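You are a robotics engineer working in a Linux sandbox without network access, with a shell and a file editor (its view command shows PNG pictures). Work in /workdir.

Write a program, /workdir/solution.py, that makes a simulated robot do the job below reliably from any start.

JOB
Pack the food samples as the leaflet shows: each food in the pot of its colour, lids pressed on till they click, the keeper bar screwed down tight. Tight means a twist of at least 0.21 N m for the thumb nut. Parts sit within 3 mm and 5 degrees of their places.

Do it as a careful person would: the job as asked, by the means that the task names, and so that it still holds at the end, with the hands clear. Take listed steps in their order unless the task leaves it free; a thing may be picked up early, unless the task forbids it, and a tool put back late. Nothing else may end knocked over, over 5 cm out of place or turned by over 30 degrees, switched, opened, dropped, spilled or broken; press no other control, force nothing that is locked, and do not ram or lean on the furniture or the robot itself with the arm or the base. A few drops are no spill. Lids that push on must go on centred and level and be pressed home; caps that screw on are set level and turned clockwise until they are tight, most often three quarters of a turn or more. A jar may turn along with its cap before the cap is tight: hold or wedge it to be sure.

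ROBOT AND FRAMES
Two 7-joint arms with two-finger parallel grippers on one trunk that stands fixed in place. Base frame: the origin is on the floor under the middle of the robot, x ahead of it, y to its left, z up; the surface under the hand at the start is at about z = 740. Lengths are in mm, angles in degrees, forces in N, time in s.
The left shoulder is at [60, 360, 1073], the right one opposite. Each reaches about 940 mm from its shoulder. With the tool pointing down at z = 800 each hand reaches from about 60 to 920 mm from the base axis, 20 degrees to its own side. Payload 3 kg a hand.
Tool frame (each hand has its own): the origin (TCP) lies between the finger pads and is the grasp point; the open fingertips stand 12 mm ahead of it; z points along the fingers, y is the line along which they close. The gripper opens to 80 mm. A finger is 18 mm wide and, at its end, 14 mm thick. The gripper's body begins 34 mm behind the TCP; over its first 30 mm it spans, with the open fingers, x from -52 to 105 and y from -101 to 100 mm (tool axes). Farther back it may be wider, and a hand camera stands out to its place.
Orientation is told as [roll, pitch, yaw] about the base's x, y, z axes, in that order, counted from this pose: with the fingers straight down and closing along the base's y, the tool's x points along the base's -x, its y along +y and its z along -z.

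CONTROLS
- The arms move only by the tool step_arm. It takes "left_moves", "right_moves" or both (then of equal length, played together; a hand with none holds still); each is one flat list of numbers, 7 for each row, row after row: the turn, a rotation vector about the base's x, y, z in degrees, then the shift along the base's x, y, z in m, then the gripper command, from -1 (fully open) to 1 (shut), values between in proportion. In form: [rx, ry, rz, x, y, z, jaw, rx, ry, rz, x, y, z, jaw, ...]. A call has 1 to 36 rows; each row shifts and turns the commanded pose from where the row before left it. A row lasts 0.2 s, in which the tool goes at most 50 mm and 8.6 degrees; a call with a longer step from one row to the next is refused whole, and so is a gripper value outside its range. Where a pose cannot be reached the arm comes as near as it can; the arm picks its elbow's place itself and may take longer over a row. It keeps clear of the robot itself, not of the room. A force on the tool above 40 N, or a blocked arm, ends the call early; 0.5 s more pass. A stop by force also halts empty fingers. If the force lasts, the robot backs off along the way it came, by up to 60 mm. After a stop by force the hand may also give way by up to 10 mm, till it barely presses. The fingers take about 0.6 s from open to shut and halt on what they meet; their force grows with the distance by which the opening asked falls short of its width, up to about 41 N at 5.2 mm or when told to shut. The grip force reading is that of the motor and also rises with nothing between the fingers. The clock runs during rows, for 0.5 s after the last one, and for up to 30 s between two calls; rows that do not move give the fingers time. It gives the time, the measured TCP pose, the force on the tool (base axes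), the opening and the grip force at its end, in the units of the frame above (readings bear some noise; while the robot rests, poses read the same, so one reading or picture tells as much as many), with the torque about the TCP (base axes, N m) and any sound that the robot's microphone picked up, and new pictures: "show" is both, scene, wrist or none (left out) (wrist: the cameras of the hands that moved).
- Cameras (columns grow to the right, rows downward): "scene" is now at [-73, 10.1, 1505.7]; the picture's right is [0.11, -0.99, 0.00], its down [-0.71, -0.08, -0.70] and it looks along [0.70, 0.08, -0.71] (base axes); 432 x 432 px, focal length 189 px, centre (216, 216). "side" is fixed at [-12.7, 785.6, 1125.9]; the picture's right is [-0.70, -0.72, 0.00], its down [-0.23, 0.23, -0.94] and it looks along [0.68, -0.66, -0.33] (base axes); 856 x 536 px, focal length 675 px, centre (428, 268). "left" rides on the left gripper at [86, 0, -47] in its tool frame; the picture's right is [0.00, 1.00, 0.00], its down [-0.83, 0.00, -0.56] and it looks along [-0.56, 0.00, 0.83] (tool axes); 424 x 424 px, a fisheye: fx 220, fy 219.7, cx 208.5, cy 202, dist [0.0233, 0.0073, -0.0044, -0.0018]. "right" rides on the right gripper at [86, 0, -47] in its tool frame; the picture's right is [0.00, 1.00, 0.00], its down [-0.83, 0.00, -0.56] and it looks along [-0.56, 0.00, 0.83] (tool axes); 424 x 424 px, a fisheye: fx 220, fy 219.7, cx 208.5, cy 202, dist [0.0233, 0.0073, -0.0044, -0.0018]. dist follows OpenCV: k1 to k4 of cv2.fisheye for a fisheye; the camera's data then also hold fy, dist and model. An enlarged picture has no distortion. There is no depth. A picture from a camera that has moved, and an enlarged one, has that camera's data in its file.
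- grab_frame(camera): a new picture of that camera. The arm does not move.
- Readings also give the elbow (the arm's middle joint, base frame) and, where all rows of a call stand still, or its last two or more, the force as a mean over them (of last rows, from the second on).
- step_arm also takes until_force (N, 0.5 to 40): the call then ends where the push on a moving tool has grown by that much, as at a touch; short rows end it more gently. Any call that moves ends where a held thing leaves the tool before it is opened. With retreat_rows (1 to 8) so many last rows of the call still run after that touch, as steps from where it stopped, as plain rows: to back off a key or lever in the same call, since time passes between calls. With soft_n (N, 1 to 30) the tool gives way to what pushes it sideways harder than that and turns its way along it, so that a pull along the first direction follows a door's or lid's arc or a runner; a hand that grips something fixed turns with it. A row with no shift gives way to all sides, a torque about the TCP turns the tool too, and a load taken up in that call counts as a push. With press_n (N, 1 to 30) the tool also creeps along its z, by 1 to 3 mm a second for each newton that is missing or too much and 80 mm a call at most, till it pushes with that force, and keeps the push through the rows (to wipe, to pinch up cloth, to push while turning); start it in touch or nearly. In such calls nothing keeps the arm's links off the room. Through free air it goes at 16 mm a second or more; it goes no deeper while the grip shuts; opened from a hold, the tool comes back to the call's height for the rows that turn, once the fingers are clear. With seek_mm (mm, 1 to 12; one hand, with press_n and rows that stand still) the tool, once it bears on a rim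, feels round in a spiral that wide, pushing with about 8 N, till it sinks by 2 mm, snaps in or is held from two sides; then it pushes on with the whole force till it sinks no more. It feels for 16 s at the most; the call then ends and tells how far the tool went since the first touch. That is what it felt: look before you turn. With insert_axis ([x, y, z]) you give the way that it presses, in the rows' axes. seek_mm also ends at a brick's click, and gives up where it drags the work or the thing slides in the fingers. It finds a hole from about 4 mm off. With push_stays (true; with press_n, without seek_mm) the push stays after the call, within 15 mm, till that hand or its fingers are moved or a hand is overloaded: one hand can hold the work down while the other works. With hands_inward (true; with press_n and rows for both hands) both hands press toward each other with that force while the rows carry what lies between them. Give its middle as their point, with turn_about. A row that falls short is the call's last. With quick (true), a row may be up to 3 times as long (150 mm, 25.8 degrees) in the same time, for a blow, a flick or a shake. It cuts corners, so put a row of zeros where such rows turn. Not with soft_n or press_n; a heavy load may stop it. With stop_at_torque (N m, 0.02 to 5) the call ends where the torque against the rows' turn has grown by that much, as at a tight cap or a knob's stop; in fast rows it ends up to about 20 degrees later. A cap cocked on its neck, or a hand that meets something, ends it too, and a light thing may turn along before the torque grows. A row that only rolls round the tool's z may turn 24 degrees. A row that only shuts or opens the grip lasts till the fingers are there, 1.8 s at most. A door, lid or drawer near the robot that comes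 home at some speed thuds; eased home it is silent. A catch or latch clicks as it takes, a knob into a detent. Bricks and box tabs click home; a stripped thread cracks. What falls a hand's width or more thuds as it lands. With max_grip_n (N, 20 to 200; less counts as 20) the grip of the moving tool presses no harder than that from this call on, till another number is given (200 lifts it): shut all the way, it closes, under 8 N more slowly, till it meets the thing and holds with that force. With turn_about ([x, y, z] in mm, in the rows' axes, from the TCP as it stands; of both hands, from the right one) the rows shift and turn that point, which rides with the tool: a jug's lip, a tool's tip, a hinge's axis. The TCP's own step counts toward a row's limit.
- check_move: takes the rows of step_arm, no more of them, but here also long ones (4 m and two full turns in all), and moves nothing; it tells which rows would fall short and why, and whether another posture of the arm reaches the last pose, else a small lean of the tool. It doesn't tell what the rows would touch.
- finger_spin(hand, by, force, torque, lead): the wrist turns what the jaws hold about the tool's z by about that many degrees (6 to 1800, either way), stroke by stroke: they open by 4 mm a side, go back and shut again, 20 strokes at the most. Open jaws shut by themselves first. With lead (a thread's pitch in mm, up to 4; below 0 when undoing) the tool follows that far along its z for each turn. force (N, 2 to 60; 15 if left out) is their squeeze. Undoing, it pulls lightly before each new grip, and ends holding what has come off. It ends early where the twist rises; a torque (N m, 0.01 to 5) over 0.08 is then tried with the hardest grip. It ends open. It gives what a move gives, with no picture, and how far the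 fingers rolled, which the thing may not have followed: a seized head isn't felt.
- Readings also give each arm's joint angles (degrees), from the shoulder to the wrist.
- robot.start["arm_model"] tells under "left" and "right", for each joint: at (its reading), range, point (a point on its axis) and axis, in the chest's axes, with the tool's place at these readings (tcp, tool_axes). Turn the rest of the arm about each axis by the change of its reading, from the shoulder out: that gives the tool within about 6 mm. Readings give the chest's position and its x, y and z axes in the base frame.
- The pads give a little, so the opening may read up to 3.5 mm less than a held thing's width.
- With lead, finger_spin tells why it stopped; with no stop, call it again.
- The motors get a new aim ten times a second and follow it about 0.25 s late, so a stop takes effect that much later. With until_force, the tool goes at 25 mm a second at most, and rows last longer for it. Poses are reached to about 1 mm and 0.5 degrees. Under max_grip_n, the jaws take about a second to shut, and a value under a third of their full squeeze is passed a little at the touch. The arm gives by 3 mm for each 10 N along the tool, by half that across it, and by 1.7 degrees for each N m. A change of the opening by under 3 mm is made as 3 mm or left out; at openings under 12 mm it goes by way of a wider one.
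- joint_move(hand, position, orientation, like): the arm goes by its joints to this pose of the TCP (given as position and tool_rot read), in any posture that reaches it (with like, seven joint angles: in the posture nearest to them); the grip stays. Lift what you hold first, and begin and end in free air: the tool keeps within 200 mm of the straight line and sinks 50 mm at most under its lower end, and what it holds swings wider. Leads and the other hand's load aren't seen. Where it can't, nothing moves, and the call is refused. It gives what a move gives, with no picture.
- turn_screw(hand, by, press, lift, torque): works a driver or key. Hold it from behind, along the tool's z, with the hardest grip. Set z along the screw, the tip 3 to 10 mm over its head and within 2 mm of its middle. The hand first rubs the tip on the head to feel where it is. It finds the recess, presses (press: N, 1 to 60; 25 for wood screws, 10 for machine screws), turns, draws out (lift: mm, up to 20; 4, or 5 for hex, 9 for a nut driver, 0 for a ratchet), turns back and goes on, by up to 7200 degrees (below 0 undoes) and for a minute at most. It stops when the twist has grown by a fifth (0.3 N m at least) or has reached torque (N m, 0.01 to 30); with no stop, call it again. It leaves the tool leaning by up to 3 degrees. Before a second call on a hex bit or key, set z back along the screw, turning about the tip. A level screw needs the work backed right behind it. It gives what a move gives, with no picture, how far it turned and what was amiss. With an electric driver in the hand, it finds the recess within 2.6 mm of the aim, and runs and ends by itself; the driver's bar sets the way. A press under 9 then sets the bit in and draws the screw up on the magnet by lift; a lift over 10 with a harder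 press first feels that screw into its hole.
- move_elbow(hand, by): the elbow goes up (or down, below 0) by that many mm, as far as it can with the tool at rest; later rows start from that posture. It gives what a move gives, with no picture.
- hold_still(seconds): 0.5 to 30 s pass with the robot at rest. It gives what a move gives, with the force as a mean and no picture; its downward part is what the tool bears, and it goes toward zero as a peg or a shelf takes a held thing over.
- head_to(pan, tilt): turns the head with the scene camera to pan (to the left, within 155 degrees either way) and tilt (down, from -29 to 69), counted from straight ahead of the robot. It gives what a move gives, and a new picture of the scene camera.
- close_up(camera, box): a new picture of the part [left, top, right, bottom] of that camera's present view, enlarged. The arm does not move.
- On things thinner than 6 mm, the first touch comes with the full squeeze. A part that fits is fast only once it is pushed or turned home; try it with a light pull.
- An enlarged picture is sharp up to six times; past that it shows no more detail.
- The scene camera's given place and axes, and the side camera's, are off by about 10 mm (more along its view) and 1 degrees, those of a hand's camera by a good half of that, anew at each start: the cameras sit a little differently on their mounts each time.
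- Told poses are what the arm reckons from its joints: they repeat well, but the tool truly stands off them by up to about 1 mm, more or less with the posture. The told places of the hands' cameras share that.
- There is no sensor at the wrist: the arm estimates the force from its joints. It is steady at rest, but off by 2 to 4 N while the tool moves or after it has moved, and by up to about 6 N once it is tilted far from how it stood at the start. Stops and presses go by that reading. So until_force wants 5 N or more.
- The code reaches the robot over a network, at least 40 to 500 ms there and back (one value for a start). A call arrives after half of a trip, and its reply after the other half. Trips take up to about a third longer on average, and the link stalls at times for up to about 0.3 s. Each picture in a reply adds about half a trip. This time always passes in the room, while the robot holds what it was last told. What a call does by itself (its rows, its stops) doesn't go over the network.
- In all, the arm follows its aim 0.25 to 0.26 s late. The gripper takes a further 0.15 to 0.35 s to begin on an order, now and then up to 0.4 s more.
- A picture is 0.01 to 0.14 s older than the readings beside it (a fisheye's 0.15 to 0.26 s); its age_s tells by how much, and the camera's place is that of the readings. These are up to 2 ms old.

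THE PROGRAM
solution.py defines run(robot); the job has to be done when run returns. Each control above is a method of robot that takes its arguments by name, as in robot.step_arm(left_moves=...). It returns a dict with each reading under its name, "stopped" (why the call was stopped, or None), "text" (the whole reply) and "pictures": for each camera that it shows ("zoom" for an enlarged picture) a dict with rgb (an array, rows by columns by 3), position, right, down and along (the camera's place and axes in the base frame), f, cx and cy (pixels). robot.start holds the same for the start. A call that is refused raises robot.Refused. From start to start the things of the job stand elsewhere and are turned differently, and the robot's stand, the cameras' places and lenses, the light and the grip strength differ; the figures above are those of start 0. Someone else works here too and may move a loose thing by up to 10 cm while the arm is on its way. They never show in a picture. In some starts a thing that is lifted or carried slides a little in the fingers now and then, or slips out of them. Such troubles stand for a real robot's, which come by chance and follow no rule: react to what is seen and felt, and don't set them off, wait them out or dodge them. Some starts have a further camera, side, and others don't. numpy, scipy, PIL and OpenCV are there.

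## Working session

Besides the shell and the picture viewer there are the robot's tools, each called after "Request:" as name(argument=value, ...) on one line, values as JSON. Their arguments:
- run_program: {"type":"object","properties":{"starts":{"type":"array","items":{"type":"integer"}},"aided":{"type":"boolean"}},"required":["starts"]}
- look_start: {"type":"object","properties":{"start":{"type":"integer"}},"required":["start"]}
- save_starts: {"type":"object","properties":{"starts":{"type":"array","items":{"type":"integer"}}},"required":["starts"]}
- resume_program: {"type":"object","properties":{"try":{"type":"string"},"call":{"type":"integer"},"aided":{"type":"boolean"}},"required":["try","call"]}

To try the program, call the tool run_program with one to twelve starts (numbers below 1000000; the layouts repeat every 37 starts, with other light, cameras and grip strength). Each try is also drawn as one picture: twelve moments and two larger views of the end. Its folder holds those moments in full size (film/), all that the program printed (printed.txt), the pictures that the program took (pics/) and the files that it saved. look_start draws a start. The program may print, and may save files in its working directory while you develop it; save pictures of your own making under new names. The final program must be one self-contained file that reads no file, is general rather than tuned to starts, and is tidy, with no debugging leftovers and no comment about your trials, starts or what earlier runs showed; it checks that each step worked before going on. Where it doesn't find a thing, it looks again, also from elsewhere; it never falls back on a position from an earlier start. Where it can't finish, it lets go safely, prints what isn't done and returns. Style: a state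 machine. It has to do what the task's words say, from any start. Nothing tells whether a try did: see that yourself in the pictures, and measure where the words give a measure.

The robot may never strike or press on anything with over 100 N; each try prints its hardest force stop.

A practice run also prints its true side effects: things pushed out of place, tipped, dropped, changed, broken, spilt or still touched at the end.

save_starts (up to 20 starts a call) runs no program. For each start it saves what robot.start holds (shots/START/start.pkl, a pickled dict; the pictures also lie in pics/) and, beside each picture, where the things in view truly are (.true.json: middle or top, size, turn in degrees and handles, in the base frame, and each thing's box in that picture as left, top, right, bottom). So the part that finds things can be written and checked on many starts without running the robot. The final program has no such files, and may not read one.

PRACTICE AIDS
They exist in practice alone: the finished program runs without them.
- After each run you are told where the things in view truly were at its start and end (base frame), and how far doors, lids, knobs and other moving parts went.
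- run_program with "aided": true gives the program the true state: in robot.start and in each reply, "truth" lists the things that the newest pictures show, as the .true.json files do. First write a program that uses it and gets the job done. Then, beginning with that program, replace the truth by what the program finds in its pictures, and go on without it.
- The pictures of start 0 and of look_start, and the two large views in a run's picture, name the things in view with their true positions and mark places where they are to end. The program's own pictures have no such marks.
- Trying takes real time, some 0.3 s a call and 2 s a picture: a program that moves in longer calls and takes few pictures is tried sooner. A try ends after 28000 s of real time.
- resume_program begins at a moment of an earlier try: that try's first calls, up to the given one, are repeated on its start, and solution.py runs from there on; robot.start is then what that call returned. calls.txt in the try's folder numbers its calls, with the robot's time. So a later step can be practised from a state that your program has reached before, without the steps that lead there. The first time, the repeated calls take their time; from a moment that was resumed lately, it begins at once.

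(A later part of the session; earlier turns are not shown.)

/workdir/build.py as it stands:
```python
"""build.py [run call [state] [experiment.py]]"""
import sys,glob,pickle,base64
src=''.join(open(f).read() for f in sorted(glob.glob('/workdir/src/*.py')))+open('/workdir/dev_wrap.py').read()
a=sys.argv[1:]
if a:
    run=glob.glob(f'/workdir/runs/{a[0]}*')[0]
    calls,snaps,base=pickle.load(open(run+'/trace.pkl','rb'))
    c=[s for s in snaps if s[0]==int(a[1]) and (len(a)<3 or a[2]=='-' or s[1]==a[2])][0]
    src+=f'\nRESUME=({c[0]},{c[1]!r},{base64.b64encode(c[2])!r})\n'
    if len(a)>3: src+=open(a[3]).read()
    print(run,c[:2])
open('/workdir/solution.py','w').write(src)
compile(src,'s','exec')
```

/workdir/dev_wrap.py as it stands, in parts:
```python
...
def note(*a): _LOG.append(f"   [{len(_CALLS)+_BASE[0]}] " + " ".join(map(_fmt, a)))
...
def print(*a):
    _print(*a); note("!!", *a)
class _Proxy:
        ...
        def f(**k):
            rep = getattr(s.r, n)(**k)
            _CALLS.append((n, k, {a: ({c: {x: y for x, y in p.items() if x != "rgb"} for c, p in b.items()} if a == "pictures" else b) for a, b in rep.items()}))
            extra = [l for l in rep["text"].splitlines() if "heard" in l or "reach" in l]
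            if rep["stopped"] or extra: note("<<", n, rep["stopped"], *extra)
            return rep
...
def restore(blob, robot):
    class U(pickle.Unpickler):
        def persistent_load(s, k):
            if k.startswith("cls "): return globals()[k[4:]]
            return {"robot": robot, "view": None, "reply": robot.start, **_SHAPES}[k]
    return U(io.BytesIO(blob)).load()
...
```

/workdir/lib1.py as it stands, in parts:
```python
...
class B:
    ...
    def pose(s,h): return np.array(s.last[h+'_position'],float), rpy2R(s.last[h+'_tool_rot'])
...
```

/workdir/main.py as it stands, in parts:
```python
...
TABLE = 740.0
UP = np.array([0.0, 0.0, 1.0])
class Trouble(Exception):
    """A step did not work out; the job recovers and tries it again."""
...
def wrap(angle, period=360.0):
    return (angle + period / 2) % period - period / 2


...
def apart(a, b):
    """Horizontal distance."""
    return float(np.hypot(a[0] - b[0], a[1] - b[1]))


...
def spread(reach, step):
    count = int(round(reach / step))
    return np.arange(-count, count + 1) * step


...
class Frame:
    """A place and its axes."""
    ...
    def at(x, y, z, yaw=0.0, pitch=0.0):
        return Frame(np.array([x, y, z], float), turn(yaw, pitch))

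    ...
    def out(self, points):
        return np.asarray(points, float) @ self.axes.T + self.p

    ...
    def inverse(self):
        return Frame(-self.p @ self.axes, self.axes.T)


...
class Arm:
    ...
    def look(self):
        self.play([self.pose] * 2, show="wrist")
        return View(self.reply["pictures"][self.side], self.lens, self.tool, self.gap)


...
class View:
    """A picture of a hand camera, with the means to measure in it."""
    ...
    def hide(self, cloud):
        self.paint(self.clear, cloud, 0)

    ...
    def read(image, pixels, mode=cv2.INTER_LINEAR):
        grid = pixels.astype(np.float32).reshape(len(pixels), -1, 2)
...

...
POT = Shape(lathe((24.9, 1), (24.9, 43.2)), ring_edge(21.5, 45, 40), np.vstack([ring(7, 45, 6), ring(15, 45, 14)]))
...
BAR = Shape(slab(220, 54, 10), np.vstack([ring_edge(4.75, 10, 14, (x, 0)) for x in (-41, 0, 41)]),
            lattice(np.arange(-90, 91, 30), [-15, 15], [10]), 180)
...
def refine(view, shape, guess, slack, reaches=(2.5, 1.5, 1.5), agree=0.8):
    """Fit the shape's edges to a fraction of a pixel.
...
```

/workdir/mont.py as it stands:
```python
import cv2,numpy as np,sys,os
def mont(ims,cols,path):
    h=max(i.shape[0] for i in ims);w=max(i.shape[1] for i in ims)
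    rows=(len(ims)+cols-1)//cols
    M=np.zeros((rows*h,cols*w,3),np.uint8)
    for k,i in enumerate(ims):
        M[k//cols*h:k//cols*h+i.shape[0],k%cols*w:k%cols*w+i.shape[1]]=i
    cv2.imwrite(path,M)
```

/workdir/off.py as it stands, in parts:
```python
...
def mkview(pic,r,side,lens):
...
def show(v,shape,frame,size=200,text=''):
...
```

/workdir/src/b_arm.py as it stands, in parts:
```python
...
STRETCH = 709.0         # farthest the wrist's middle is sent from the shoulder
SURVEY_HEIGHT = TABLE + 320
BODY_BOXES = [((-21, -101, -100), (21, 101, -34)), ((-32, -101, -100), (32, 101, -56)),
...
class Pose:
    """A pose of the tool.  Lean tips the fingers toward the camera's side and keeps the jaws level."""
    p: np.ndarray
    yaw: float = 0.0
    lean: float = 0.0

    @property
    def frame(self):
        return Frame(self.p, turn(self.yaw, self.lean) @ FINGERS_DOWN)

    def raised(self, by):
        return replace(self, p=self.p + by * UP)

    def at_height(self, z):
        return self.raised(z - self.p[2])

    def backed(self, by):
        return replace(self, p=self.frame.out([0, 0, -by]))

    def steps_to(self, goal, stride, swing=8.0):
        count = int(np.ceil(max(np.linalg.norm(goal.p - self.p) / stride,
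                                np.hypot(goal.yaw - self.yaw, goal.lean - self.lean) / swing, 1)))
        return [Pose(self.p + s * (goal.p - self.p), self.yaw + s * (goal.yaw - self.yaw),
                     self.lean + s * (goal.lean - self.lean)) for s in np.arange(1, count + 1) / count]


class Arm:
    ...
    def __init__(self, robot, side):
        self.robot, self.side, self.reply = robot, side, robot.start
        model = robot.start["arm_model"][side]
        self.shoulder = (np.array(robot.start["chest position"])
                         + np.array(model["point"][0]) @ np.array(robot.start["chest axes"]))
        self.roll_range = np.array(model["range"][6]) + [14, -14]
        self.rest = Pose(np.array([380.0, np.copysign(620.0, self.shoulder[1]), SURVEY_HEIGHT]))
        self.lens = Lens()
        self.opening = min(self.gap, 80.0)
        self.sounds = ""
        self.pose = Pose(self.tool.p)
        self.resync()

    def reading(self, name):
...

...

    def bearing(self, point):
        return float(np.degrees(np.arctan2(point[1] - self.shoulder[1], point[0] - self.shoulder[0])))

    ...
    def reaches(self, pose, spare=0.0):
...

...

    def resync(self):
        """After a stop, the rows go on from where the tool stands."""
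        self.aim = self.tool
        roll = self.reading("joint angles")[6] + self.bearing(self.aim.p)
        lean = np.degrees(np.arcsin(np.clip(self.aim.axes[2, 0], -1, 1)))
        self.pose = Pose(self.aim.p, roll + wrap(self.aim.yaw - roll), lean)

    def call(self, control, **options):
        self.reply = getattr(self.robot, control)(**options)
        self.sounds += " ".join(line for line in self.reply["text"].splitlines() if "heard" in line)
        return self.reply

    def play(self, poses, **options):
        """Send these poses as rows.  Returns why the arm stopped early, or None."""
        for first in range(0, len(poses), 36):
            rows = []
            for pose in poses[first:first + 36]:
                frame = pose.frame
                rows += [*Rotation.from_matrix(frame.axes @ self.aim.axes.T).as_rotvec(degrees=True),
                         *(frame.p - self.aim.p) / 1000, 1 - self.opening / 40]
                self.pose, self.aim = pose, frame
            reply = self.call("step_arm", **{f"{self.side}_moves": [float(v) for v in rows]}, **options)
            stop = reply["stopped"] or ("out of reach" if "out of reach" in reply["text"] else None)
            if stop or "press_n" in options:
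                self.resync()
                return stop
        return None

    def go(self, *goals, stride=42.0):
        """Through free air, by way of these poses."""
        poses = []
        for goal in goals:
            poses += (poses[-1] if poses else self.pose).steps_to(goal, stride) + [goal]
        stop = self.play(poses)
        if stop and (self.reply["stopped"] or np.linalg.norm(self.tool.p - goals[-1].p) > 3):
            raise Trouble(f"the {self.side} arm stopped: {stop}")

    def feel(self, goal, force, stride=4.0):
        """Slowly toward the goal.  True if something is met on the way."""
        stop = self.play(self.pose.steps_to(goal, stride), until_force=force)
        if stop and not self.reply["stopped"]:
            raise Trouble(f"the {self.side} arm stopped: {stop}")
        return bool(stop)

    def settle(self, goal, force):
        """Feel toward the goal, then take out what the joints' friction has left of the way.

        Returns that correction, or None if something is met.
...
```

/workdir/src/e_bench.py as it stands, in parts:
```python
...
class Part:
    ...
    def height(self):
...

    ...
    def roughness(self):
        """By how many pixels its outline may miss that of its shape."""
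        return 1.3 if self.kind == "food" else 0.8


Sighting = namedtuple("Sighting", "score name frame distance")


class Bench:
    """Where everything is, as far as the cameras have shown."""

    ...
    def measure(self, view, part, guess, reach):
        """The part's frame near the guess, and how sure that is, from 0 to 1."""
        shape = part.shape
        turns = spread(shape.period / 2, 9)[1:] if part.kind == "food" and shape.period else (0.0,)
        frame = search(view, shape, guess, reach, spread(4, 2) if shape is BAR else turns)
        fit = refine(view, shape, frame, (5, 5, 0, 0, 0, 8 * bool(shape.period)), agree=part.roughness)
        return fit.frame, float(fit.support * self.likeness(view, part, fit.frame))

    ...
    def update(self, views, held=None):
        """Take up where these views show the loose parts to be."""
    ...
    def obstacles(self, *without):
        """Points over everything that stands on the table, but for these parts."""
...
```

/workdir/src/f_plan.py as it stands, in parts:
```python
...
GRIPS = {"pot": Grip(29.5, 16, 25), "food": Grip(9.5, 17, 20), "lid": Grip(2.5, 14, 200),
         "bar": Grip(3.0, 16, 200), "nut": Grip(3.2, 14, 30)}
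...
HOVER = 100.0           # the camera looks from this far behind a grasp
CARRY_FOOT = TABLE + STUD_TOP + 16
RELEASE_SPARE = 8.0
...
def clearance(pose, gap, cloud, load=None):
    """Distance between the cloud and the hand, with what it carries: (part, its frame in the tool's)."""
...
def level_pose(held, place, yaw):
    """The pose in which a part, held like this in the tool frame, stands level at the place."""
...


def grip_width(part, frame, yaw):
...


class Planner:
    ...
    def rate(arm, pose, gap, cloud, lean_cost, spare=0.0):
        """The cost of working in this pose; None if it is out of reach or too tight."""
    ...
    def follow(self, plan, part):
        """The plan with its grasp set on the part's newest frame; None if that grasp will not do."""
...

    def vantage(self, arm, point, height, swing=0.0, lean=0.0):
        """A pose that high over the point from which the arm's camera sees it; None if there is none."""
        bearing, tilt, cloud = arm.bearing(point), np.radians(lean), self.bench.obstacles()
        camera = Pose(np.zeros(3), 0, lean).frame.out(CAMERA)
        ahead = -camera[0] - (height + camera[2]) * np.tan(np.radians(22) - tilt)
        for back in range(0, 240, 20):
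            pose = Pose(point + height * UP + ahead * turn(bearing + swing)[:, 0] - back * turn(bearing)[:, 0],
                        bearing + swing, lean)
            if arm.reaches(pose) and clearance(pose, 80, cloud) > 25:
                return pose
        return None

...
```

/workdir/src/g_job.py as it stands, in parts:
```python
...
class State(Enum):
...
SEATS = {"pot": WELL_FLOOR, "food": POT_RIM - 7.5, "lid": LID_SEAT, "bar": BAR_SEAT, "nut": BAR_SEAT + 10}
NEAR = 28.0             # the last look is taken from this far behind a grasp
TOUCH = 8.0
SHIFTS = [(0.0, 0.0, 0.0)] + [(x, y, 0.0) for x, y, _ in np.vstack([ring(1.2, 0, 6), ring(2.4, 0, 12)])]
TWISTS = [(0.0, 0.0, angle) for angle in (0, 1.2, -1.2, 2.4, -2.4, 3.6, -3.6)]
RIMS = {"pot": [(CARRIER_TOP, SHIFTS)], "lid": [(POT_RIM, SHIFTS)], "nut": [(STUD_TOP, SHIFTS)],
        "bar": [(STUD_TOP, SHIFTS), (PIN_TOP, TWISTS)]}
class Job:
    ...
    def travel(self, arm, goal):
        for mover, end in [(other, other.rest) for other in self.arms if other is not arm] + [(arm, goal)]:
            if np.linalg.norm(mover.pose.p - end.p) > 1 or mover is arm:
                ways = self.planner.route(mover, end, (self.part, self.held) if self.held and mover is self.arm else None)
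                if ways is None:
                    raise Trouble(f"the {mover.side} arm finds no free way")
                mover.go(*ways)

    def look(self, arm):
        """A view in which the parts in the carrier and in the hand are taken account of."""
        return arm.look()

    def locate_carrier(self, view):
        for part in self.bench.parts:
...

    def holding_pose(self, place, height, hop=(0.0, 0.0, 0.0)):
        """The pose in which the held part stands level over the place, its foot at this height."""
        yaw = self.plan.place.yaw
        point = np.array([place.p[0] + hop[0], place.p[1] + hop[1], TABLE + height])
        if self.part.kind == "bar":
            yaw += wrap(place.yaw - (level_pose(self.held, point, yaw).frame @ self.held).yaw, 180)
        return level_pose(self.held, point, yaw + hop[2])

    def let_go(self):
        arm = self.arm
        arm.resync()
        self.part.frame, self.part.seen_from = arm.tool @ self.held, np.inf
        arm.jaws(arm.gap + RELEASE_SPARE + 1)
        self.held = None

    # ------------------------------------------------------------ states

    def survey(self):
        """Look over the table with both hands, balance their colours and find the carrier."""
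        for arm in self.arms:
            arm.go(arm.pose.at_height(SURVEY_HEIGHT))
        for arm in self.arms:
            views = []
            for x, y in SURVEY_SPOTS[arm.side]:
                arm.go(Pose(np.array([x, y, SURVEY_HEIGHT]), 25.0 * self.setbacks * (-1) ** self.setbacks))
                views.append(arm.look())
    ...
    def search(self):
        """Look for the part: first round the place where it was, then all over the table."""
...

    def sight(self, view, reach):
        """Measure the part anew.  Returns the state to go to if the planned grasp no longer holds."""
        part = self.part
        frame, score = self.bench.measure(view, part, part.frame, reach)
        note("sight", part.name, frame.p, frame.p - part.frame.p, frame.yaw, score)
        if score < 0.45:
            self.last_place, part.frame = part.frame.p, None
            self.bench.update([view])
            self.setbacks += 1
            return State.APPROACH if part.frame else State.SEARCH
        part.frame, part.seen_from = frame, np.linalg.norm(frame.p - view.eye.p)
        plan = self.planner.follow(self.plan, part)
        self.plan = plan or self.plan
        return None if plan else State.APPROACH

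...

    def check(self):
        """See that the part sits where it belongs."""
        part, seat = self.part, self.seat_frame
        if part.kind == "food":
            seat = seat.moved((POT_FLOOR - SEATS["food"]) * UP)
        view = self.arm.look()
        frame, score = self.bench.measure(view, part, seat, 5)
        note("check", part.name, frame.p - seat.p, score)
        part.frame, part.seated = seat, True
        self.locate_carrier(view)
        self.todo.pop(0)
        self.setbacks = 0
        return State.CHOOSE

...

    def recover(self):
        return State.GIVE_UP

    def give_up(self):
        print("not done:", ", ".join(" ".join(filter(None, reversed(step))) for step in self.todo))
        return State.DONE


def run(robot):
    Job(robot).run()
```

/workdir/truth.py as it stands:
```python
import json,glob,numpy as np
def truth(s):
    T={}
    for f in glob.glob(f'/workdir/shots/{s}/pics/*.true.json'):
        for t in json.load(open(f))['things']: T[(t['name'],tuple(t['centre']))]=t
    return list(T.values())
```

```bash
cd /workdir; cat > tr.py <<'E'
from off import *
import main
class Rb: pass
def load(run):
    d=glob.glob(f'/workdir/runs/{run}*')[0]; calls,snaps,base=pickle.load(open(d+'/trace.pkl','rb')); return d,calls,snaps,base
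class Trace:
    def __init__(s,run): s.d,s.calls,s.snaps,s.base=load(run)
    def reply(s,n):
        r=dict(s.calls[n-1-s.base][2]); r['pictures']={c:{**p,'rgb':cv2.imread(f'{s.d}/pics/{n:03d}_{c}.png')[...,::-1]} for c,p in r.get('pictures',{}).items()}; return r
    def job(s,n,state=None):
        c=[x for x in s.snaps if x[0]<=n and (state is None or x[1]==state)][-1]; r=Rb(); r.start=s.reply(c[0]) if c[0]>s.base else None; r.Refused=KeyError; return restore(c[2],r)
    def view(s,n,job=None):
        job=job or s.job(n); r=s.reply(n); side=list(r['pictures'])[0]
        return mkview(r['pictures'][side],r,side,[a for a in job.arms if a.side==side][0].lens)
    def looks(s): return [i+1+s.base for i,c in enumerate(s.calls) if c[2].get('pictures')]
E
python3 - <<'E'
from tr import *
T=Trace('013')
r0=pickle.load(open('shots/0/start.pkl','rb')); p=np.array(r0['left_position'])
for i,(n,k,r) in enumerate(T.calls):
    if 'left_moves' in k:
        m=np.array(k['left_moves']).reshape(-1,7); p=p+m[:,3:6].sum(0)*1000
        if 28<i<60 or i>250 or i%25==0: print(i+1,len(m),k.get('until_force'),np.array(r['left_position'])-p,r['left_tool_rot'],r['left_wrist_force'],r['time'])
print(T.calls[39][2]['text'])
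mont([show(T.view(n),POT,Frame.at(766.5,448.5,740),400) for n in (39,41,263)],3,'v.png')
E
```

```text
30 9 None [0.31 0.93 0.2 ] [-0.2, -10.0, 29.9] [-2.3, 0.2, -0.7] 62.5
31 2 None [0.41 1.03 0.2 ] [-0.2, -10.0, 29.9] [-2.3, 0.2, -0.7] 63.5
32 16 None [0.43 1.33 0.4 ] [0.1, -10.0, -89.8] [-0.6, 0.4, 0.1] 67.7
33 2 None [0.33 1.23 0.4 ] [0.1, -10.0, -89.7] [-0.6, 0.4, 0.1] 68.7
34 9 None [-0.01  0.76 -0.3 ] [0.0, -25.1, -30.0] [0.0, 1.9, 0.2] 71.5
35 2 None [-0.11  0.76 -0.3 ] [0.0, -25.0, -30.1] [0.1, 1.9, 0.2] 72.4
36 7 None [-0.3   1.18 -0.1 ] [-0.1, 20.0, -30.0] [-1.0, 0.1, -0.9] 74.8
37 2 None [-0.3   1.18 -0.1 ] [-0.1, 19.9, -30.0] [-1.0, 0.1, -1.0] 75.8
38 12 None [ 0.21  1.52 -0.5 ] [-0.1, 0.0, -30.0] [-0.8, -0.8, -0.9] 85.9
39 2 None [ 0.31  1.22 -0.5 ] [-0.1, 0.1, -30.0] [-0.2, -1.2, -1.1] 86.8
40 15 8.0 [ 1.39  0.98 -0.9 ] [-0.1, 0.1, -30.0] [-0.4, -0.1, 0.5] 91.1
41 2 None [ 1.39  0.98 -0.5 ] [-0.1, 0.1, -30.0] [-0.4, -0.2, 0.5] 92.0
42 3 None [ 1.09  0.18 -0.3 ] [-0.1, 0.1, -30.0] [-1.4, 0.8, -0.3] 93.5
43 6 None [0.4  0.57 0.1 ] [0.0, -10.3, 6.9] [-0.5, 0.9, -2.1] 95.3
44 2 None [ 0.7   0.87 -0.1 ] [0.0, -10.2, 6.8] [-0.8, 1.1, -1.8] 96.3
45 4 None [ 0.7   0.35 -0.3 ] [-0.1, 0.1, 0.0] [-0.7, 0.1, 0.3] 99.8
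46 2 None [ 0.5   0.35 -0.5 ] [-0.1, 0.0, 0.0] [-0.7, 0.0, 0.2] 100.8
47 15 8.0 [ 1.57  1.58 -0.1 ] [-0.1, 0.0, 0.0] [-2.7, 1.7, 0.5] 105.1
48 2 None [ 1.57  1.58 -0.5 ] [-0.1, 0.0, 0.0] [-2.2, 1.2, 0.5] 106.0
49 3 None [ 0.77  1.38 -0.2 ] [-0.1, 0.1, 0.0] [0.4, 0.7, -0.1] 107.8
50 4 None [0.38 0.96 0.  ] [0.0, -10.0, 7.1] [-1.4, 0.5, 0.2] 109.2
51 2 None [ 0.68  0.66 -0.3 ] [0.0, -9.9, 7.0] [-1.1, 1.0, -0.3] 110.2
52 4 None [ 0.87  1.3  -0.9 ] [-0.1, 0.3, 0.1] [-0.7, 0.9, 0.2] 113.6
53 2 None [ 0.77  1.2  -0.7 ] [-0.1, 0.2, 0.1] [-0.8, 0.9, 0.2] 114.6
54 15 8.0 [1.78 1.93 0.  ] [-0.1, 0.2, 0.1] [0.2, 0.1, -0.1] 118.8
55 2 None [1.78 1.93 0.3 ] [-0.1, 0.2, 0.1] [0.2, 0.1, -0.1] 119.8
56 3 None [ 1.38  1.43 -0.3 ] [-0.1, 0.2, 0.1] [-0.4, -0.7, 0.2] 121.6
57 4 None [1.09 1.23 0.1 ] [-0.1, -10.2, 7.3] [-0.2, 0.9, -1.2] 123.0
58 2 None [ 1.29  1.13 -0.2 ] [0.0, -10.1, 7.3] [-0.8, -0.2, -1.1] 123.9
59 4 None [ 1.38  1.22 -0.9 ] [0.0, 0.1, -0.1] [-1.2, 1.0, -1.2] 127.2
60 2 None [ 1.38  1.22 -0.4 ] [0.0, 0.0, -0.1] [-0.7, 1.3, -1.5] 128.2
76 2 None [ 3.    1.57 -0.5 ] [-0.3, 0.1, 0.1] [-1.7, -0.5, 0.1] 163.0
101 4 None [ 3.01  1.58 -0.6 ] [0.2, 0.0, -0.1] [-1.7, 0.7, 0.8] 212.1
126 3 None [4.75 2.09 0.3 ] [0.2, 0.0, 0.0] [-1.0, 0.0, -0.9] 262.0
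151 2 None [6.55 2.78 0.1 ] [0.0, 0.2, -0.2] [-0.6, 0.7, -0.1] 312.6
176 3 None [7.07 2.16 0.  ] [-0.2, 0.1, -0.2] [-0.5, 2.1, -0.7] 362.9
201 2 None [ 8.47  3.36 -0.5 ] [-0.3, 0.0, -0.2] [-1.0, 1.0, -0.4] 413.1
226 2 None [ 9.86  2.76 -0.5 ] [-0.3, 0.0, -0.2] [-1.4, 1.7, -0.7] 465.0
251 2 None [10.07  3.26 -0.4 ] [-0.3, 0.0, -0.2] [0.2, 1.7, 0.8] 517.2
252 2 None [10.07  3.26 -0.4 ] [-0.3, 0.0, -0.2] [0.3, 1.7, 0.8] 518.2
253 15 8.0 [10.33  2.97 -0.6 ] [-0.3, 0.0, -0.2] [-2.2, 1.3, 0.7] 522.4
254 2 None [10.43  2.97 -0.5 ] [-0.3, 0.0, -0.2] [-2.1, 1.1, 0.7] 523.4
255 3 None [10.53  2.97  0.5 ] [-0.2, -0.1, -0.2] [-1.9, 1.7, -0.8] 525.2
256 2 None [11.11  3.18 -0.3 ] [-0.3, 0.0, -0.2] [-1.4, 1.6, -0.4] 527.4
257 2 None [11.11  3.18  0.  ] [-0.3, 0.0, -0.2] [-1.4, 1.7, -0.4] 528.4
258 15 8.0 [11.24  3.22 -0.7 ] [-0.3, 0.0, -0.2] [-2.7, 2.2, -1.0] 532.7
259 2 None [11.34  3.32 -0.5 ] [-0.3, 0.0, -0.2] [-3.0, 1.9, -1.0] 533.7
260 1 8.0 [11.14  3.15 -0.4 ] [-0.3, 0.0, -0.2] [-1.2, 1.9, -0.3] 534.5
261 7 8.0 [11.04  3.05  0.  ] [-0.3, 0.0, -0.2] [-0.3, 2.2, -0.3] 536.5
262 1 None [11.14  3.05 -0.1 ] [-0.3, 0.0, -0.2] [-0.4, 2.3, -0.3] 538.1
263 2 None [11.14  3.05 -0.1 ] [-0.3, 0.0, -0.2] [-0.4, 2.3, -0.3] 539.1
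264 3 None [11.14  3.05 -0.3 ] [-0.3, 0.0, -0.2] [-0.5, 2.0, -0.7] 540.3
265 4 None [10.64  3.05 -0.9 ] [-0.3, 0.0, -0.2] [-1.0, 2.0, -0.4] 541.7
time: 91.1
left_position: [767.9, 449.4, 809.1]
left_tool_rot: [-0.1, 0.1, -30.0]
left_wrist_force: [-0.4, -0.1, 0.5]
left_torque: [-0.05, -0.11, 0.04]
left_finger_gap: 66.1
left_grasp_force: 0.1
left_joint angles: [-9.5, 48.4, 2.9, 85.3, -3.0, 46.5, -35.6]
left_elbow: [348.0, 403.9, 1221.0]
right_position: [379.5, -619.2, 1059.8]
right_tool_rot: [0.0, 0.2, 0.3]
right_wrist_force: [-2.1, 3.5, 0.2]
right_torque: [-0.37, -0.27, -0.17]
right_finger_gap: 80.1
right_grasp_force: 0.0
right_joint angles: [-13.7, -25.1, -23.9, 144.0, -11.6, 59.8, -29.9]
right_elbow: [-12.0, -377.0, 1390.9]
left joints allow a turn about the tool's z of: [190.0, -180.0]
chest position: [0.1, 0.1, 1073.0]
chest axes: [[1.0, 0.0, 0.0], [0.0, 1.0, 0.0], [0.0, 0.0, 1.0]]
head pan, tilt: [6.3, 45.4][ WARN:0@0.242] global loadsave.cpp:275 findDecoder imread_('/workdir/runs/013_start0/pics/039_left.png'): can't open/read file: check file path/integrity
Traceback (most recent call last):
  File "<stdin>", line 9, in <module>
  File "/workdir/tr.py", line 13, in view
    job=job or s.job(n); r=s.reply(n); side=list(r['pictures'])[0]
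               ~~~~~^^^
  File "/workdir/tr.py", line 11, in job
    c=[x for x in s.snaps if x[0]<=n and (state is None or x[1]==state)][-1]; r=Rb(); r.start=s.reply(c[0]) if c[0]>s.base else None; r.Refused=KeyError; return restore(c[2],r)
                                                                                              ~~~~~~~^^^^^^
  File "/workdir/tr.py", line 9, in reply
    r=dict(s.calls[n-1-s.base][2]); r['pictures']={c:{**p,'rgb':cv2.imread(f'{s.d}/pics/{n:03d}_{c}.png')[...,::-1]} for c,p in r.get('pictures',{}).items()}; return r
                                                                ~~~~~~~~~~~~~~~~~~~~~~~~~~~~~~~~~~~~~~~~~^^^^^^^^^^
TypeError: 'NoneType' object is not subscriptable
```

View /workdir/v.png

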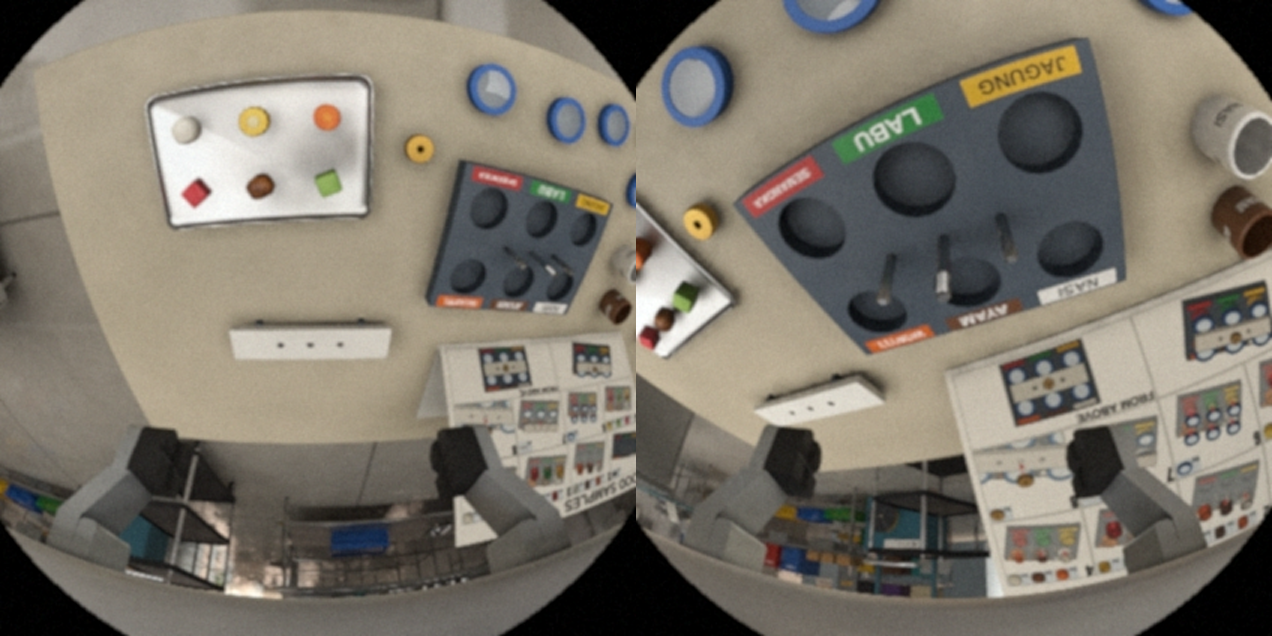

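```bash
cd /workdir; ls runs/013_start0/pics/*.png | xargs -n1 basename | tr '\n' ' '; head -5 runs/013_start0/calls.txt; tail -2 runs/013_start0/calls.txt; python3 -c "
from tr import *
T=Trace('013'); print(T.looks())"; df -h /workdir | tail -1; du -sh runs/013_start0
```

```text
000_left.png 000_right.png 000_scene.png 000_side.png 004_right.png 007_right.png 011_left.png 014_left.png 016_left.png 019_left.png 023_right.png 025_right.png 028_right.png 030_right.png 033_right.png 037_left.png 040_left.png 043_left.png 045_left.png 048_left.png 051_left.png 054_left.png 057_left.png 060_left.png 063_left.png 066_left.png 069_left.png 071_left.png 075_left.png 078_left.png 080_left.png 084_left.png 086_left.png 089_left.png 093_left.png 095_left.png 098_left.png 101_left.png 103_left.png 106_left.png 109_left.png 112_left.png 114_left.png 118_left.png 120_left.png 123_left.png 126_left.png 128_left.png 131_left.png 134_left.png 136_left.png 139_left.png 142_left.png 144_left.png 147_left.png 150_left.png 152_left.png 155_left.png 158_left.png 160_left.png 163_left.png 166_left.png 168_left.png 170_left.png 174_left.png 176_left.png 178_left.png 182_left.png 184_left.png 187_left.png 190_left.png 192_left.png 195_left.png 197_left.png 200_left.png 203_left.png 205_left.png 208_left.png 211_left.png 214_left.png 216_left.png 218_left.png 221_left.png 224_left.png 226_left.png 229_left.png 231_left.png 235_left.png 237_left.png 240_left.png 242_left.png 246_left.png 248_left.png 251_left.png 253_left.png 256_left.png 259_left.png 262_left.png 264_left.png 267_left.png 269_left.png 273_left.png 275_left.png 278_left.png 280_left.png 283_left.png 286_left.png 289_left.png 291_left.png 294_left.png 296_left.png 299_left.png 302_left.png 306_left.png 1 1.0 s step_arm
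2 1.9 s step_arm
3 4.1 s step_arm
4 5.0 s step_arm
5 7.3 s step_arm
264 540.3 s step_arm
265 541.7 s step_arm
[4, 6, 9, 11, 13, 15, 18, 20, 22, 24, 26, 29, 31, 33, 35, 37, 39, 41, 44, 46, 48, 51, 53, 55, 58, 60, 62, 65, 67, 69, 72, 74, 76, 79, 81, 83, 86, 88, 90, 93, 95, 97, 100, 102, 104, 107, 109, 111, 114, 116, 118, 121, 123, 125, 128, 130, 132, 135, 137, 139, 142, 144, 146, 149, 151, 154, 156, 158, 161, 163, 165, 168, 170, 173, 175, 178, 180, 182, 185, 187, 189, 192, 194, 197, 199, 202, 204, 207, 209, 212, 214, 217, 219, 222, 224, 227, 229, 232, 234, 237, 239, 242, 244, 247, 249, 252, 254, 257, 259, 263]
/dev/vda        252G  2.0G   80G   3% /
37M	runs/013_start0
```

```bash
cd /workdir; python3 - <<'E'
s=open('tr.py').read()
s=s.replace("s.d,s.calls,s.snaps,s.base=load(run)","s.d,s.calls,s.snaps,s.base=load(run); f=sorted((x for x in glob.glob(s.d+'/pics/*.png')),key=lambda x:int(os.path.basename(x).split('_')[0])); L=s.looks(); s.files=dict(zip(L,f[len(f)-len(L):]))")
s=s.replace("cv2.imread(f'{s.d}/pics/{n:03d}_{c}.png')","cv2.imread(s.files[n])")
s+='''
def full(v,k=1.0): return cv2.resize(np.clip(v.rgb,0,255).astype(np.uint8)[...,::-1],None,fx=k,fy=k,interpolation=cv2.INTER_CUBIC)
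'''
open('tr.py','w').write(s)
E
python3 - <<'E'
from tr import *
T=Trace('013')
mont([show(T.view(n),POT,Frame.at(766.5,448.5,740),400) for n in (39,41)]+[show(T.view(263),POT,Frame.at(766.7,451.2,740),400)],3,'v.png')
E
```

```text
(no output)
```

View /workdir/v.png

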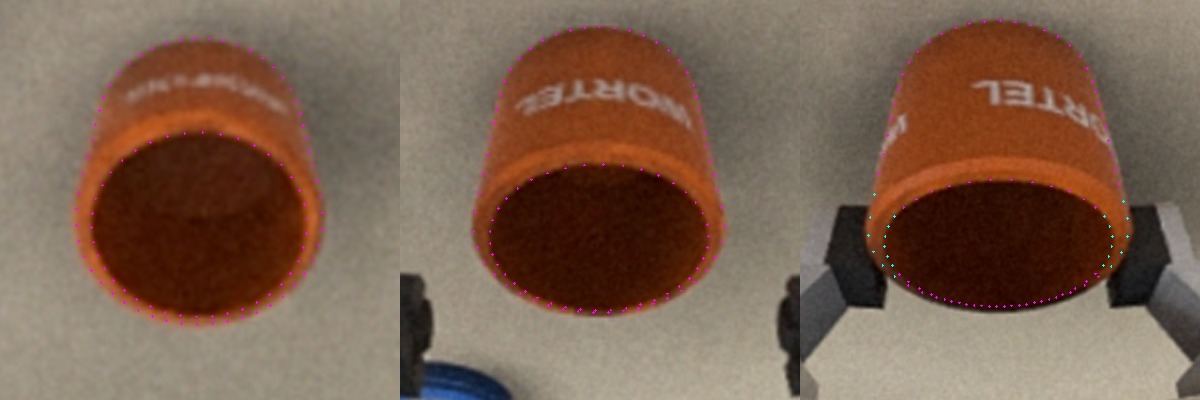

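```bash
cd /workdir; python3 - <<'E'
from tr import *
T=Trace('013'); j=T.job(265,'CARRY'); a=j.arm
g=j.holding_pose(j.seat_frame,100); print(a.pose,g,j.held)
load=(j.part,j.held); cloud=j.bench.obstacles(j.part)
for p in a.pose.steps_to(g,40): print(p.p,a.reaches(p,5),clearance(p,a.gap,cloud,load),clearance(p,a.gap,cloud))
print(j.bench.leaflet.p,j.bench.leaflet.yaw,j.bench.tray.p)
for p in j.bench.parts: print(p.name,p.frame and p.frame.p)
E
```

```text
Pose(p=array([766.46, 448.35, 882.  ]), yaw=np.float64(0.0), lean=0) Pose(p=array([732.37, -79.9 , 881.9 ]), yaw=np.float64(-28.921190235216727), lean=9.706415650383844e-20) Frame(p=array([10.86, -0.06, 41.9 ]), axes=array([[-1.  ,  0.  ,  0.  ],
       [ 0.  ,  1.  , -0.01],
       [-0.  , -0.01, -1.  ]]))
[764.03 410.62 881.99] True 50.0 50.0
[761.59 372.89 881.99] True 50.0 50.0
[759.16 335.16 881.98] True 50.0 50.0
[756.72 297.42 881.97] True 50.0 50.0
[754.29 259.69 881.96] True 50.0 50.0
[751.85 221.96 881.96] True 50.0 50.0
[749.42 184.23 881.95] True 50.0 50.0
[746.98 146.5  881.94] True 50.0 50.0
[744.54 108.76 881.94] True 50.0 50.0
[742.11  71.03 881.93] True 38.92357137736127 50.0
[739.67  33.3  881.92] True 29.676324570620427 50.0
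[737.24  -4.43 881.92] True 27.39331647388148 50.0
[734.8  -42.17 881.91] True 34.235641101204855 50.0
[732.37 -79.9  881.9 ] False 43.89342657381561 50.0
[846. -60. 740.] 1.0 [ 562. -282.  740.]
orange pot [766.46 448.35 740.  ]
brown pot [653.51 251.62 740.  ]
white pot [735.46 318.39 740.  ]
red pot [672.21 392.08 740.  ]
green pot [563.32 434.05 740.  ]
yellow pot [750.52 191.84 740.  ]
carrot [ 529.64 -203.25  744.  ]
chicken [ 592.97 -280.47  744.  ]
rice [ 518.15 -346.6   744.  ]
watermelon [ 587.66 -352.48  744.  ]
chayote [ 599.04 -209.18  744.  ]
corn [ 523.82 -274.82  744.  ]
lid [525.44 140.41 740.  ]
lid [534.97 349.19 740.  ]
lid [563.07 217.51 740.  ]
lid [865.57 319.14 740.  ]
lid [462.78 229.39 740.  ]
lid [467.56 488.99 740.  ]
keeper bar [ 714.81 -291.5   752.  ]
thumb nut [531.69 -22.34 740.  ]
```

```bash
cd /workdir; stat -c '%n %w %y' runs/012*/solution.py runs/012*/film.png runs/013*/solution.py runs/013*/film.png runs/011*/solution.py runs/011*/film.png | cut -c1-75; for d in runs/012* runs/011*; do tail -1 $d/calls.txt; done; cat runs/013_start0/printed.txt | head; ls runs/013_start0 runs/013_start0/film
```

```text
runs/012_start12/solution.py 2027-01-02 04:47:45.789994927 +0000 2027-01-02
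runs/012_start20/solution.py 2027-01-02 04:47:45.289994908 +0000 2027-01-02
runs/012_start24/solution.py 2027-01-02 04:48:01.721995509 +0000 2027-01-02
runs/012_start25/solution.py 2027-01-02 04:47:45.609994920 +0000 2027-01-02
runs/012_start3/solution.py 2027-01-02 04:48:01.505995501 +0000 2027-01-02 
runs/012_start34/solution.py 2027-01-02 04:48:02.001995519 +0000 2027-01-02
runs/012_start5/solution.py 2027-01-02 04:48:01.841995513 +0000 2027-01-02 
runs/012_start8/solution.py 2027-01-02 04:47:45.033994899 +0000 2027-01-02 
runs/012_start12/film.png 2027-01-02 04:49:04.765997813 +0000 1970-01-01 00
runs/012_start20/film.png 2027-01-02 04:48:56.001997493 +0000 1970-01-01 00
runs/012_start24/film.png 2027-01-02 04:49:10.825998035 +0000 1970-01-01 00
runs/012_start25/film.png 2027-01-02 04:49:05.105997825 +0000 1970-01-01 00
runs/012_start3/film.png 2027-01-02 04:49:14.581998172 +0000 1970-01-01 00:
runs/012_start34/film.png 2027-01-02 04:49:13.865998146 +0000 1970-01-01 00
runs/012_start5/film.png 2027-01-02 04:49:18.553998317 +0000 1970-01-01 00:
runs/012_start8/film.png 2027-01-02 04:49:02.365997725 +0000 1970-01-01 00:
runs/013_start0/solution.py 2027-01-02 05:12:16.226048670 +0000 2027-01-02 
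runs/013_start0/film.png 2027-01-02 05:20:04.946065801 +0000 1970-01-01 00:
runs/011_start1/solution.py 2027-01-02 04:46:02.953991168 +0000 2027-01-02 
runs/011_start1/film.png 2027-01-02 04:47:14.661993789 +0000 1970-01-01 00:
62 119.3 s step_arm
62 102.8 s step_arm
58 104.3 s step_arm
62 121.7 s step_arm
61 111.3 s step_arm
62 108.2 s step_arm
62 120.6 s step_arm
62 118.2 s step_arm
62 116.4 s step_arm
carry: the left arm finds no free way
not done: orange pot, brown pot, white pot, red pot, green pot, yellow pot, orange food, brown food, white food, red food, green food, yellow food, orange lid, brown lid, white lid, red lid, green lid, yellow lid, bar, nut
runs/013_start0:
calls.txt
film
film.png
log.txt
pics
printed.txt
solution.py
trace.pkl

runs/013_start0/film:
00_0s.png
01_23s.png
02_55s.png
03_86s.png
04_114s.png
05_144s.png
06_181s.png
07_231s.png
08_288s.png
09_360s.png
10_449s.png
11_542s.png
```

```bash
cd /workdir; python3 - <<'E'
p='src/b_arm.py'; s=open(p).read()
i=s.index('    def resync(self):')
s=s[:i]+'''    def call(self, control, **options):
        self.reply = getattr(self.robot, control)(**options)
        self.sounds += " ".join(line for line in self.reply["text"].splitlines() if "heard" in line)
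        return self.reply

    def send(self, rows, **options):
        """Send rows of turn and shift.  Returns why the arm stopped early, or None."""
        moves = [float(value) for row in rows for value in (*row[:3], *row[3:] / 1000, 1 - self.opening / 40)]
        reply = self.call("step_arm", **{f"{self.side}_moves": moves}, **options)
        return reply["stopped"] or ("out of reach" if "out of reach" in reply["text"] else None)

    def play(self, poses, **options):
        """Pass through these poses, setting out from where the tool is measured to be."""
        for first in range(0, len(poses), 36):
            frames = [self.tool] + [pose.frame for pose in poses[first:first + 36]]
            stop = self.send([np.append(Rotation.from_matrix(b.axes @ a.axes.T).as_rotvec(degrees=True), b.p - a.p)
                              for a, b in zip(frames, frames[1:])], **options)
            if stop:
                return stop
        return None

    def go(self, *goals, stride=42.0):
        """Through free air, by way of these poses."""
        poses = []
        for goal in goals:
            poses += (poses[-1] if poses else self.pose).steps_to(goal, stride) + [goal]
        stop = self.play(poses)
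        if stop and (self.reply["stopped"] or np.linalg.norm(self.tool.p - goals[-1].p) > 3):
            raise Trouble(f"the {self.side} arm stopped: {stop}")

    def touched(self, stop):
        if stop and not self.reply["stopped"]:
            raise Trouble(f"the {self.side} arm stopped: {stop}")
        return bool(stop)

    def feel(self, goal, force=TOUCH, stride=5.0):
        """Slowly to the goal.  True if something is met on the way."""
        return self.touched(self.play(self.pose.steps_to(goal, stride), until_force=force))

    def settle(self, goal):
        """Feel to the goal and take out what the joints' friction leaves.  True if something is met."""
        for _ in range(3):
            if self.feel(goal):
                return True
            if apart(goal.p, self.tool.p) < 0.3:
                break
        return False

    def sink(self, depth, stride, **options):
        """Straight down, or up, with no sideways correction.  True if that ends early."""
        count = int(np.ceil(max(abs(depth) / stride, 1)))
        return self.touched(self.send([np.array([0, 0, 0, 0, 0, -depth / count])] * count, **options))

    def jaws(self, opening, **options):
        self.opening = float(np.clip(opening, 0, 80))
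        self.send(np.zeros((1, 6)), **options)

    def look(self):
        self.send(np.zeros((2, 6)), show="wrist")
        return View(self.reply["pictures"][self.side], self.lens, self.tool, self.gap)
'''
s=s.replace('''        self.pose = Pose(self.tool.p)
        self.resync()
''','')
s=s.replace('''    def bearing(self, point):''','''    @property
    def pose(self):
        tool = self.tool
        yaw = self.reading("joint angles")[6] + self.bearing(tool.p)
        return Pose(tool.p, yaw + wrap(tool.yaw - yaw), np.degrees(np.arctan2(tool.axes[2, 0], -tool.axes[2, 2])))

    def bearing(self, point):''')
s=s.replace('''SURVEY_HEIGHT =''','''TOUCH = 8.0             # force at which a feeling move ends
SURVEY_HEIGHT =''')
open(p,'w').write(s)

p='src/f_plan.py'; s=open(p).read()
s=s.replace('''    def vantage(self''','''    def delivery(self, plan, part, held, place, beneath):
        """The yaw at which the part, held like this, is best put on the place; None if none will do."""
        cloud, planned = self.bench.obstacles(part, *beneath), plan.place.yaw
        if part.kind == "bar":
            askew = place.yaw - (level_pose(held, place.p, planned).frame @ held).yaw
            yaws = plan.arm.yaws(place.p, planned + askew, 180)
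        else:
            yaws = plan.arm.yaws(place.p, planned, 10)
        return next((yaw for yaw in sorted(yaws, key=lambda yaw: abs(yaw - planned)) if self.rate(
            plan.arm, level_pose(held, place.p, yaw), plan.arm.gap + RELEASE_SPARE, cloud, 0, 3) is not None), None)

    def vantage(self''')
open(p,'w').write(s)

p='src/g_job.py'; s=open(p).read()
s=s.replace('TOUCH = 8.0\n','')
s=s.replace('''    def look(self, arm):
        """A view in which the parts in the carrier and in the hand are taken account of."""
        return arm.look()

''','')
s=s.replace('''    @property
    def foot(self):''','''    @property
    def beneath(self):
        """The parts that the present one is put on."""
        bench, (kind, colour) = self.bench, self.todo[0]
        return {"pot": [], "bar": bench.lids, "nut": [bench.bar]}.get(kind, [bench.pots.get(colour)])

    @property
    def foot(self):''')
s=s.replace("if np.linalg.norm(mover.pose.p - end.p) > 1 or mover is arm:","if mover is arm or np.linalg.norm(mover.pose.p - end.p) > 10:")
i=s.index('    def holding_pose'); k=s.index('    # ------------------------------------------------------------ states')
s=s[:i]+'''    def holding_pose(self, place, height, hop=(0.0, 0.0, 0.0)):
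        """The pose in which the held part stands level over the place, its foot at this height."""
        point = np.array([place.p[0] + hop[0], place.p[1] + hop[1], TABLE + height])
        return level_pose(self.held, point, self.plan.place.yaw + hop[2])

    def aim(self, place):
        """Suit the planned placing to how the part really lies in the jaws."""
        yaw = self.planner.delivery(self.plan, self.part, self.held, place, [] if self.plan.stop else self.beneath)
        if yaw is None:
            raise Trouble(f"held like this, the {self.part.name} cannot be put in its place")
        self.plan = self.plan._replace(place=replace(self.plan.place, yaw=yaw))

    def let_go(self):
        arm = self.arm
        push = arm.reading("wrist_force")[2]
        if push > 6:
            arm.sink(-0.3 * (push - 2), 3.0)
        self.part.frame, self.part.seen_from = arm.tool @ self.held, np.inf
        arm.jaws(arm.gap + RELEASE_SPARE + 1)
        self.held = None
        note("released", np.array(arm.reading("wrist_force")), arm.gap)
        arm.go(arm.pose.backed(12), stride=6)
        arm.go(arm.pose.backed(HOVER - 12), stride=30)

'''+s[k:]
i=s.index('    def sight(self'); k=s.index('    def check(self')
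s=s[:i]+'''    def sighted(self, view, frame, sure):
        """Take up a new measure of the part.  Returns the state to go to if the grasp no longer holds."""
        part = self.part
        note("sight", part.name, frame.p, frame.p - part.frame.p, frame.yaw, sure)
        if not sure:
            self.last_place, part.frame = part.frame.p, None
            self.bench.update([view])
            raise Trouble(f"the {part.name} is not where it was")
        part.frame, part.seen_from = frame, np.linalg.norm(frame.p - view.eye.p)
        plan = self.planner.follow(self.plan, part)
        self.plan = plan or self.plan
        return plan is not None

    def approach(self):
        """Plan the move of the part and look at it from above the grasp."""
        bench, part = self.bench, self.part
        plan = self.planner.plan(part, self.seat_frame, self.beneath)
        if plan is None:
            raise Trouble(f"no arm can bring the {part.name} to its place")
        self.plan = plan
        note("plan", part.name, plan.arm.side, plan.cost, plan.pick, plan.place, plan.stop and plan.stop.p)
        self.arm.opening = min(grip_width(part, part.frame, plan.pick.yaw) + GRIPS[part.kind].spare, 80.0)
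        self.travel(self.arm, plan.pick.backed(HOVER))
        view = self.arm.look()
        bench.update([view])
        frame, score = bench.measure(view, part, part.frame, 8)
        note("score", score)
        return State.GRASP if self.sighted(view, frame, score > 0.4) else State.APPROACH

    def grasp(self):
        """Go down round the part, look once more, take it and lift it."""
        arm, part = self.arm, self.part
        if arm.feel(self.plan.pick.backed(NEAR)):
            raise Trouble(f"something is in the way to the {part.name}")
        view = arm.look()
        fit = part.track(view, part.frame, 4)
        note("support", fit.support, fit.count)
        if not self.sighted(view, fit.frame, fit.support > 0.45):
            arm.go(arm.pose.backed(HOVER - NEAR))
            return State.APPROACH
        pick = self.plan.pick
        if arm.feel(pick.backed(NEAR - 5)) or arm.feel(pick):
            raise Trouble(f"something is in the way to the {part.name}")
        width = grip_width(part, part.frame, pick.yaw)
        arm.jaws(0, max_grip_n=GRIPS[part.kind].force)
        note("gripped", arm.gap, width, arm.reading("grasp_force"), arm.tool.p - pick.p)
        if not -6 < arm.gap - width < 4:
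            raise Trouble(f"the jaws do not hold the {part.name}")
        view = arm.look()
        fit = part.track(view, Frame.at(*part.frame.p, part.frame.yaw if part.shape.period else pick.yaw), 3)
        self.held = view.tool.inverse() @ fit.frame
        note("held", self.held.p, fit.frame.p - part.frame.p, fit.support, fit.count)
        self.last_place = part.frame.p
        arm.go(pick.raised(12), stride=6)
        arm.go(pick.raised(CARRY_FOOT - part.frame.p[2]), stride=30)
        return State.CARRY

    def carry(self):
        """Bring the part over its place and see how it lies in the jaws and where the place now is."""
        arm, part = self.arm, self.part
        place = self.plan.stop or self.seat_frame
        self.aim(place)
        self.travel(arm, self.holding_pose(place, CARRY_FOOT - TABLE))
        view = arm.look()
        fit = refine(view, part.shape, view.tool @ self.held, (3, 0.3, 3, 0, 3, 1), agree=part.roughness)
        change = (view.tool @ self.held).inverse() @ fit.frame
        note("in hand", change.p, Rotation.from_matrix(change.axes).as_rotvec(degrees=True), fit.support, fit.count, arm.gap)
        view.hide((view.tool @ self.held).out(part.shape.hull))
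        if self.plan.stop:
            return State.SET_DOWN
        self.locate_carrier(view)
        self.aim(self.seat_frame)
        return State.SEAT

    def set_down(self):
        """Put the part on the spot from which it is taken up anew."""
        arm, stop = self.arm, self.plan.stop
        if arm.feel(self.holding_pose(stop, stop.p[2] - TABLE + 4)):
            raise Trouble(f"something is in the way of the {self.part.name}")
        arm.sink(4.5, 1.5, until_force=6)
        self.let_go()
        self.part.frame = Frame.at(*self.part.frame.p[:2], stop.p[2], self.part.frame.yaw)
        return State.APPROACH

    def seat(self):
        """Lower the part into its place, past each rim that it has to find."""
        arm, kind, place = self.arm, self.part.kind, self.seat_frame
        offset = np.zeros(3)
        if kind == "food" and arm.settle(self.holding_pose(place, SEATS[kind])):
            raise Trouble(f"the {self.part.name} does not go into its pot")
        for rim, hops in RIMS.get(kind, ()):
            for hop in hops:
                goal = self.holding_pose(place, rim + 2.5, offset + hop)
                if self.foot > rim + 12 and arm.feel(goal.raised(5)) or arm.settle(goal):
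                    raise Trouble(f"something is in the way of the {self.part.name}")
                m0 = arm.tool.p - goal.p
                met = arm.sink(7, 1.5, until_force=6)
                note("hop", np.array(hop), m0, met, self.foot - rim, (arm.tool.p - goal.p)[:2], np.array(arm.reading("wrist_force")))
                if self.foot < rim - 2.5:
                    offset += hop
                    break
                arm.sink(-4, 4)
            else:
                raise Trouble(f"the {self.part.name} does not find its way in")
        if kind != "food":
            rest = SEATS[kind] + 7 * (kind == "nut")
            met = arm.sink(self.foot - rest - 3, 4, until_force=TOUCH + 4) or arm.sink(4.5, 1.5, until_force=TOUCH)
            note("down", met, self.foot - rest, (arm.tool.p - goal.p)[:2], np.array(arm.reading("wrist_force")))
            if self.foot > rest + 3:
                raise Trouble(f"the {self.part.name} does not go all the way down")
        if kind == "lid":
            arm.sounds = ""
            while "snap" not in arm.sounds and arm.reading("wrist_force")[2] < 30 and self.foot > rest - 6:
                arm.sink(1.5, 1.0)
                note("press", self.foot - rest, np.array(arm.reading("wrist_force")), arm.sounds)
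        if kind == "nut":
            return State.TIGHTEN
        self.let_go()
        return State.CHECK

'''+s[k:]
s=s.replace('''    def recover(self):
        return State.GIVE_UP
''','''    def recover(self):
        self.setbacks += 1
        if self.setbacks > 2 or self.held or self.plan is None:
            return State.GIVE_UP
        arm = self.arm
        if arm.tool.p[2] < CARRY_FOOT:
            arm.jaws(max(arm.opening, arm.gap + RELEASE_SPARE))
            arm.go(arm.pose.backed(HOVER))
        return State.CHOOSE
''')
open(p,'w').write(s)

p='src/e_bench.py'; s=open(p).read()
s=s.replace('''        return 1.3 if self.kind == "food" else 0.8
''','''        return 1.3 if self.kind == "food" else 0.8

    def track(self, view, guess, reach, turns=(0.0,)):
        """Fit it near the guess by its edges alone."""
        pixel = np.linalg.norm(guess.p + self.height * UP - view.eye.p) / view.focal[0]
        return refine(view, self.shape, search(view, self.shape, guess, reach, turns),
                      (5, 5, 0, 0, 0, 8 * bool(self.shape.period)), agree=self.roughness * max(1.0, 0.7 / pixel))
''')
s=s.replace('''        frame = search(view, shape, guess, reach, spread(4, 2) if shape is BAR else turns)
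        fit = refine(view, shape, frame, (5, 5, 0, 0, 0, 8 * bool(shape.period)), agree=part.roughness)
''','''        fit = part.track(view, guess, reach, spread(4, 2) if shape is BAR else turns)
''')
open(p,'w').write(s)
E
python3 build.py; python3 -c "import solution"
```

```text
(no output)
```

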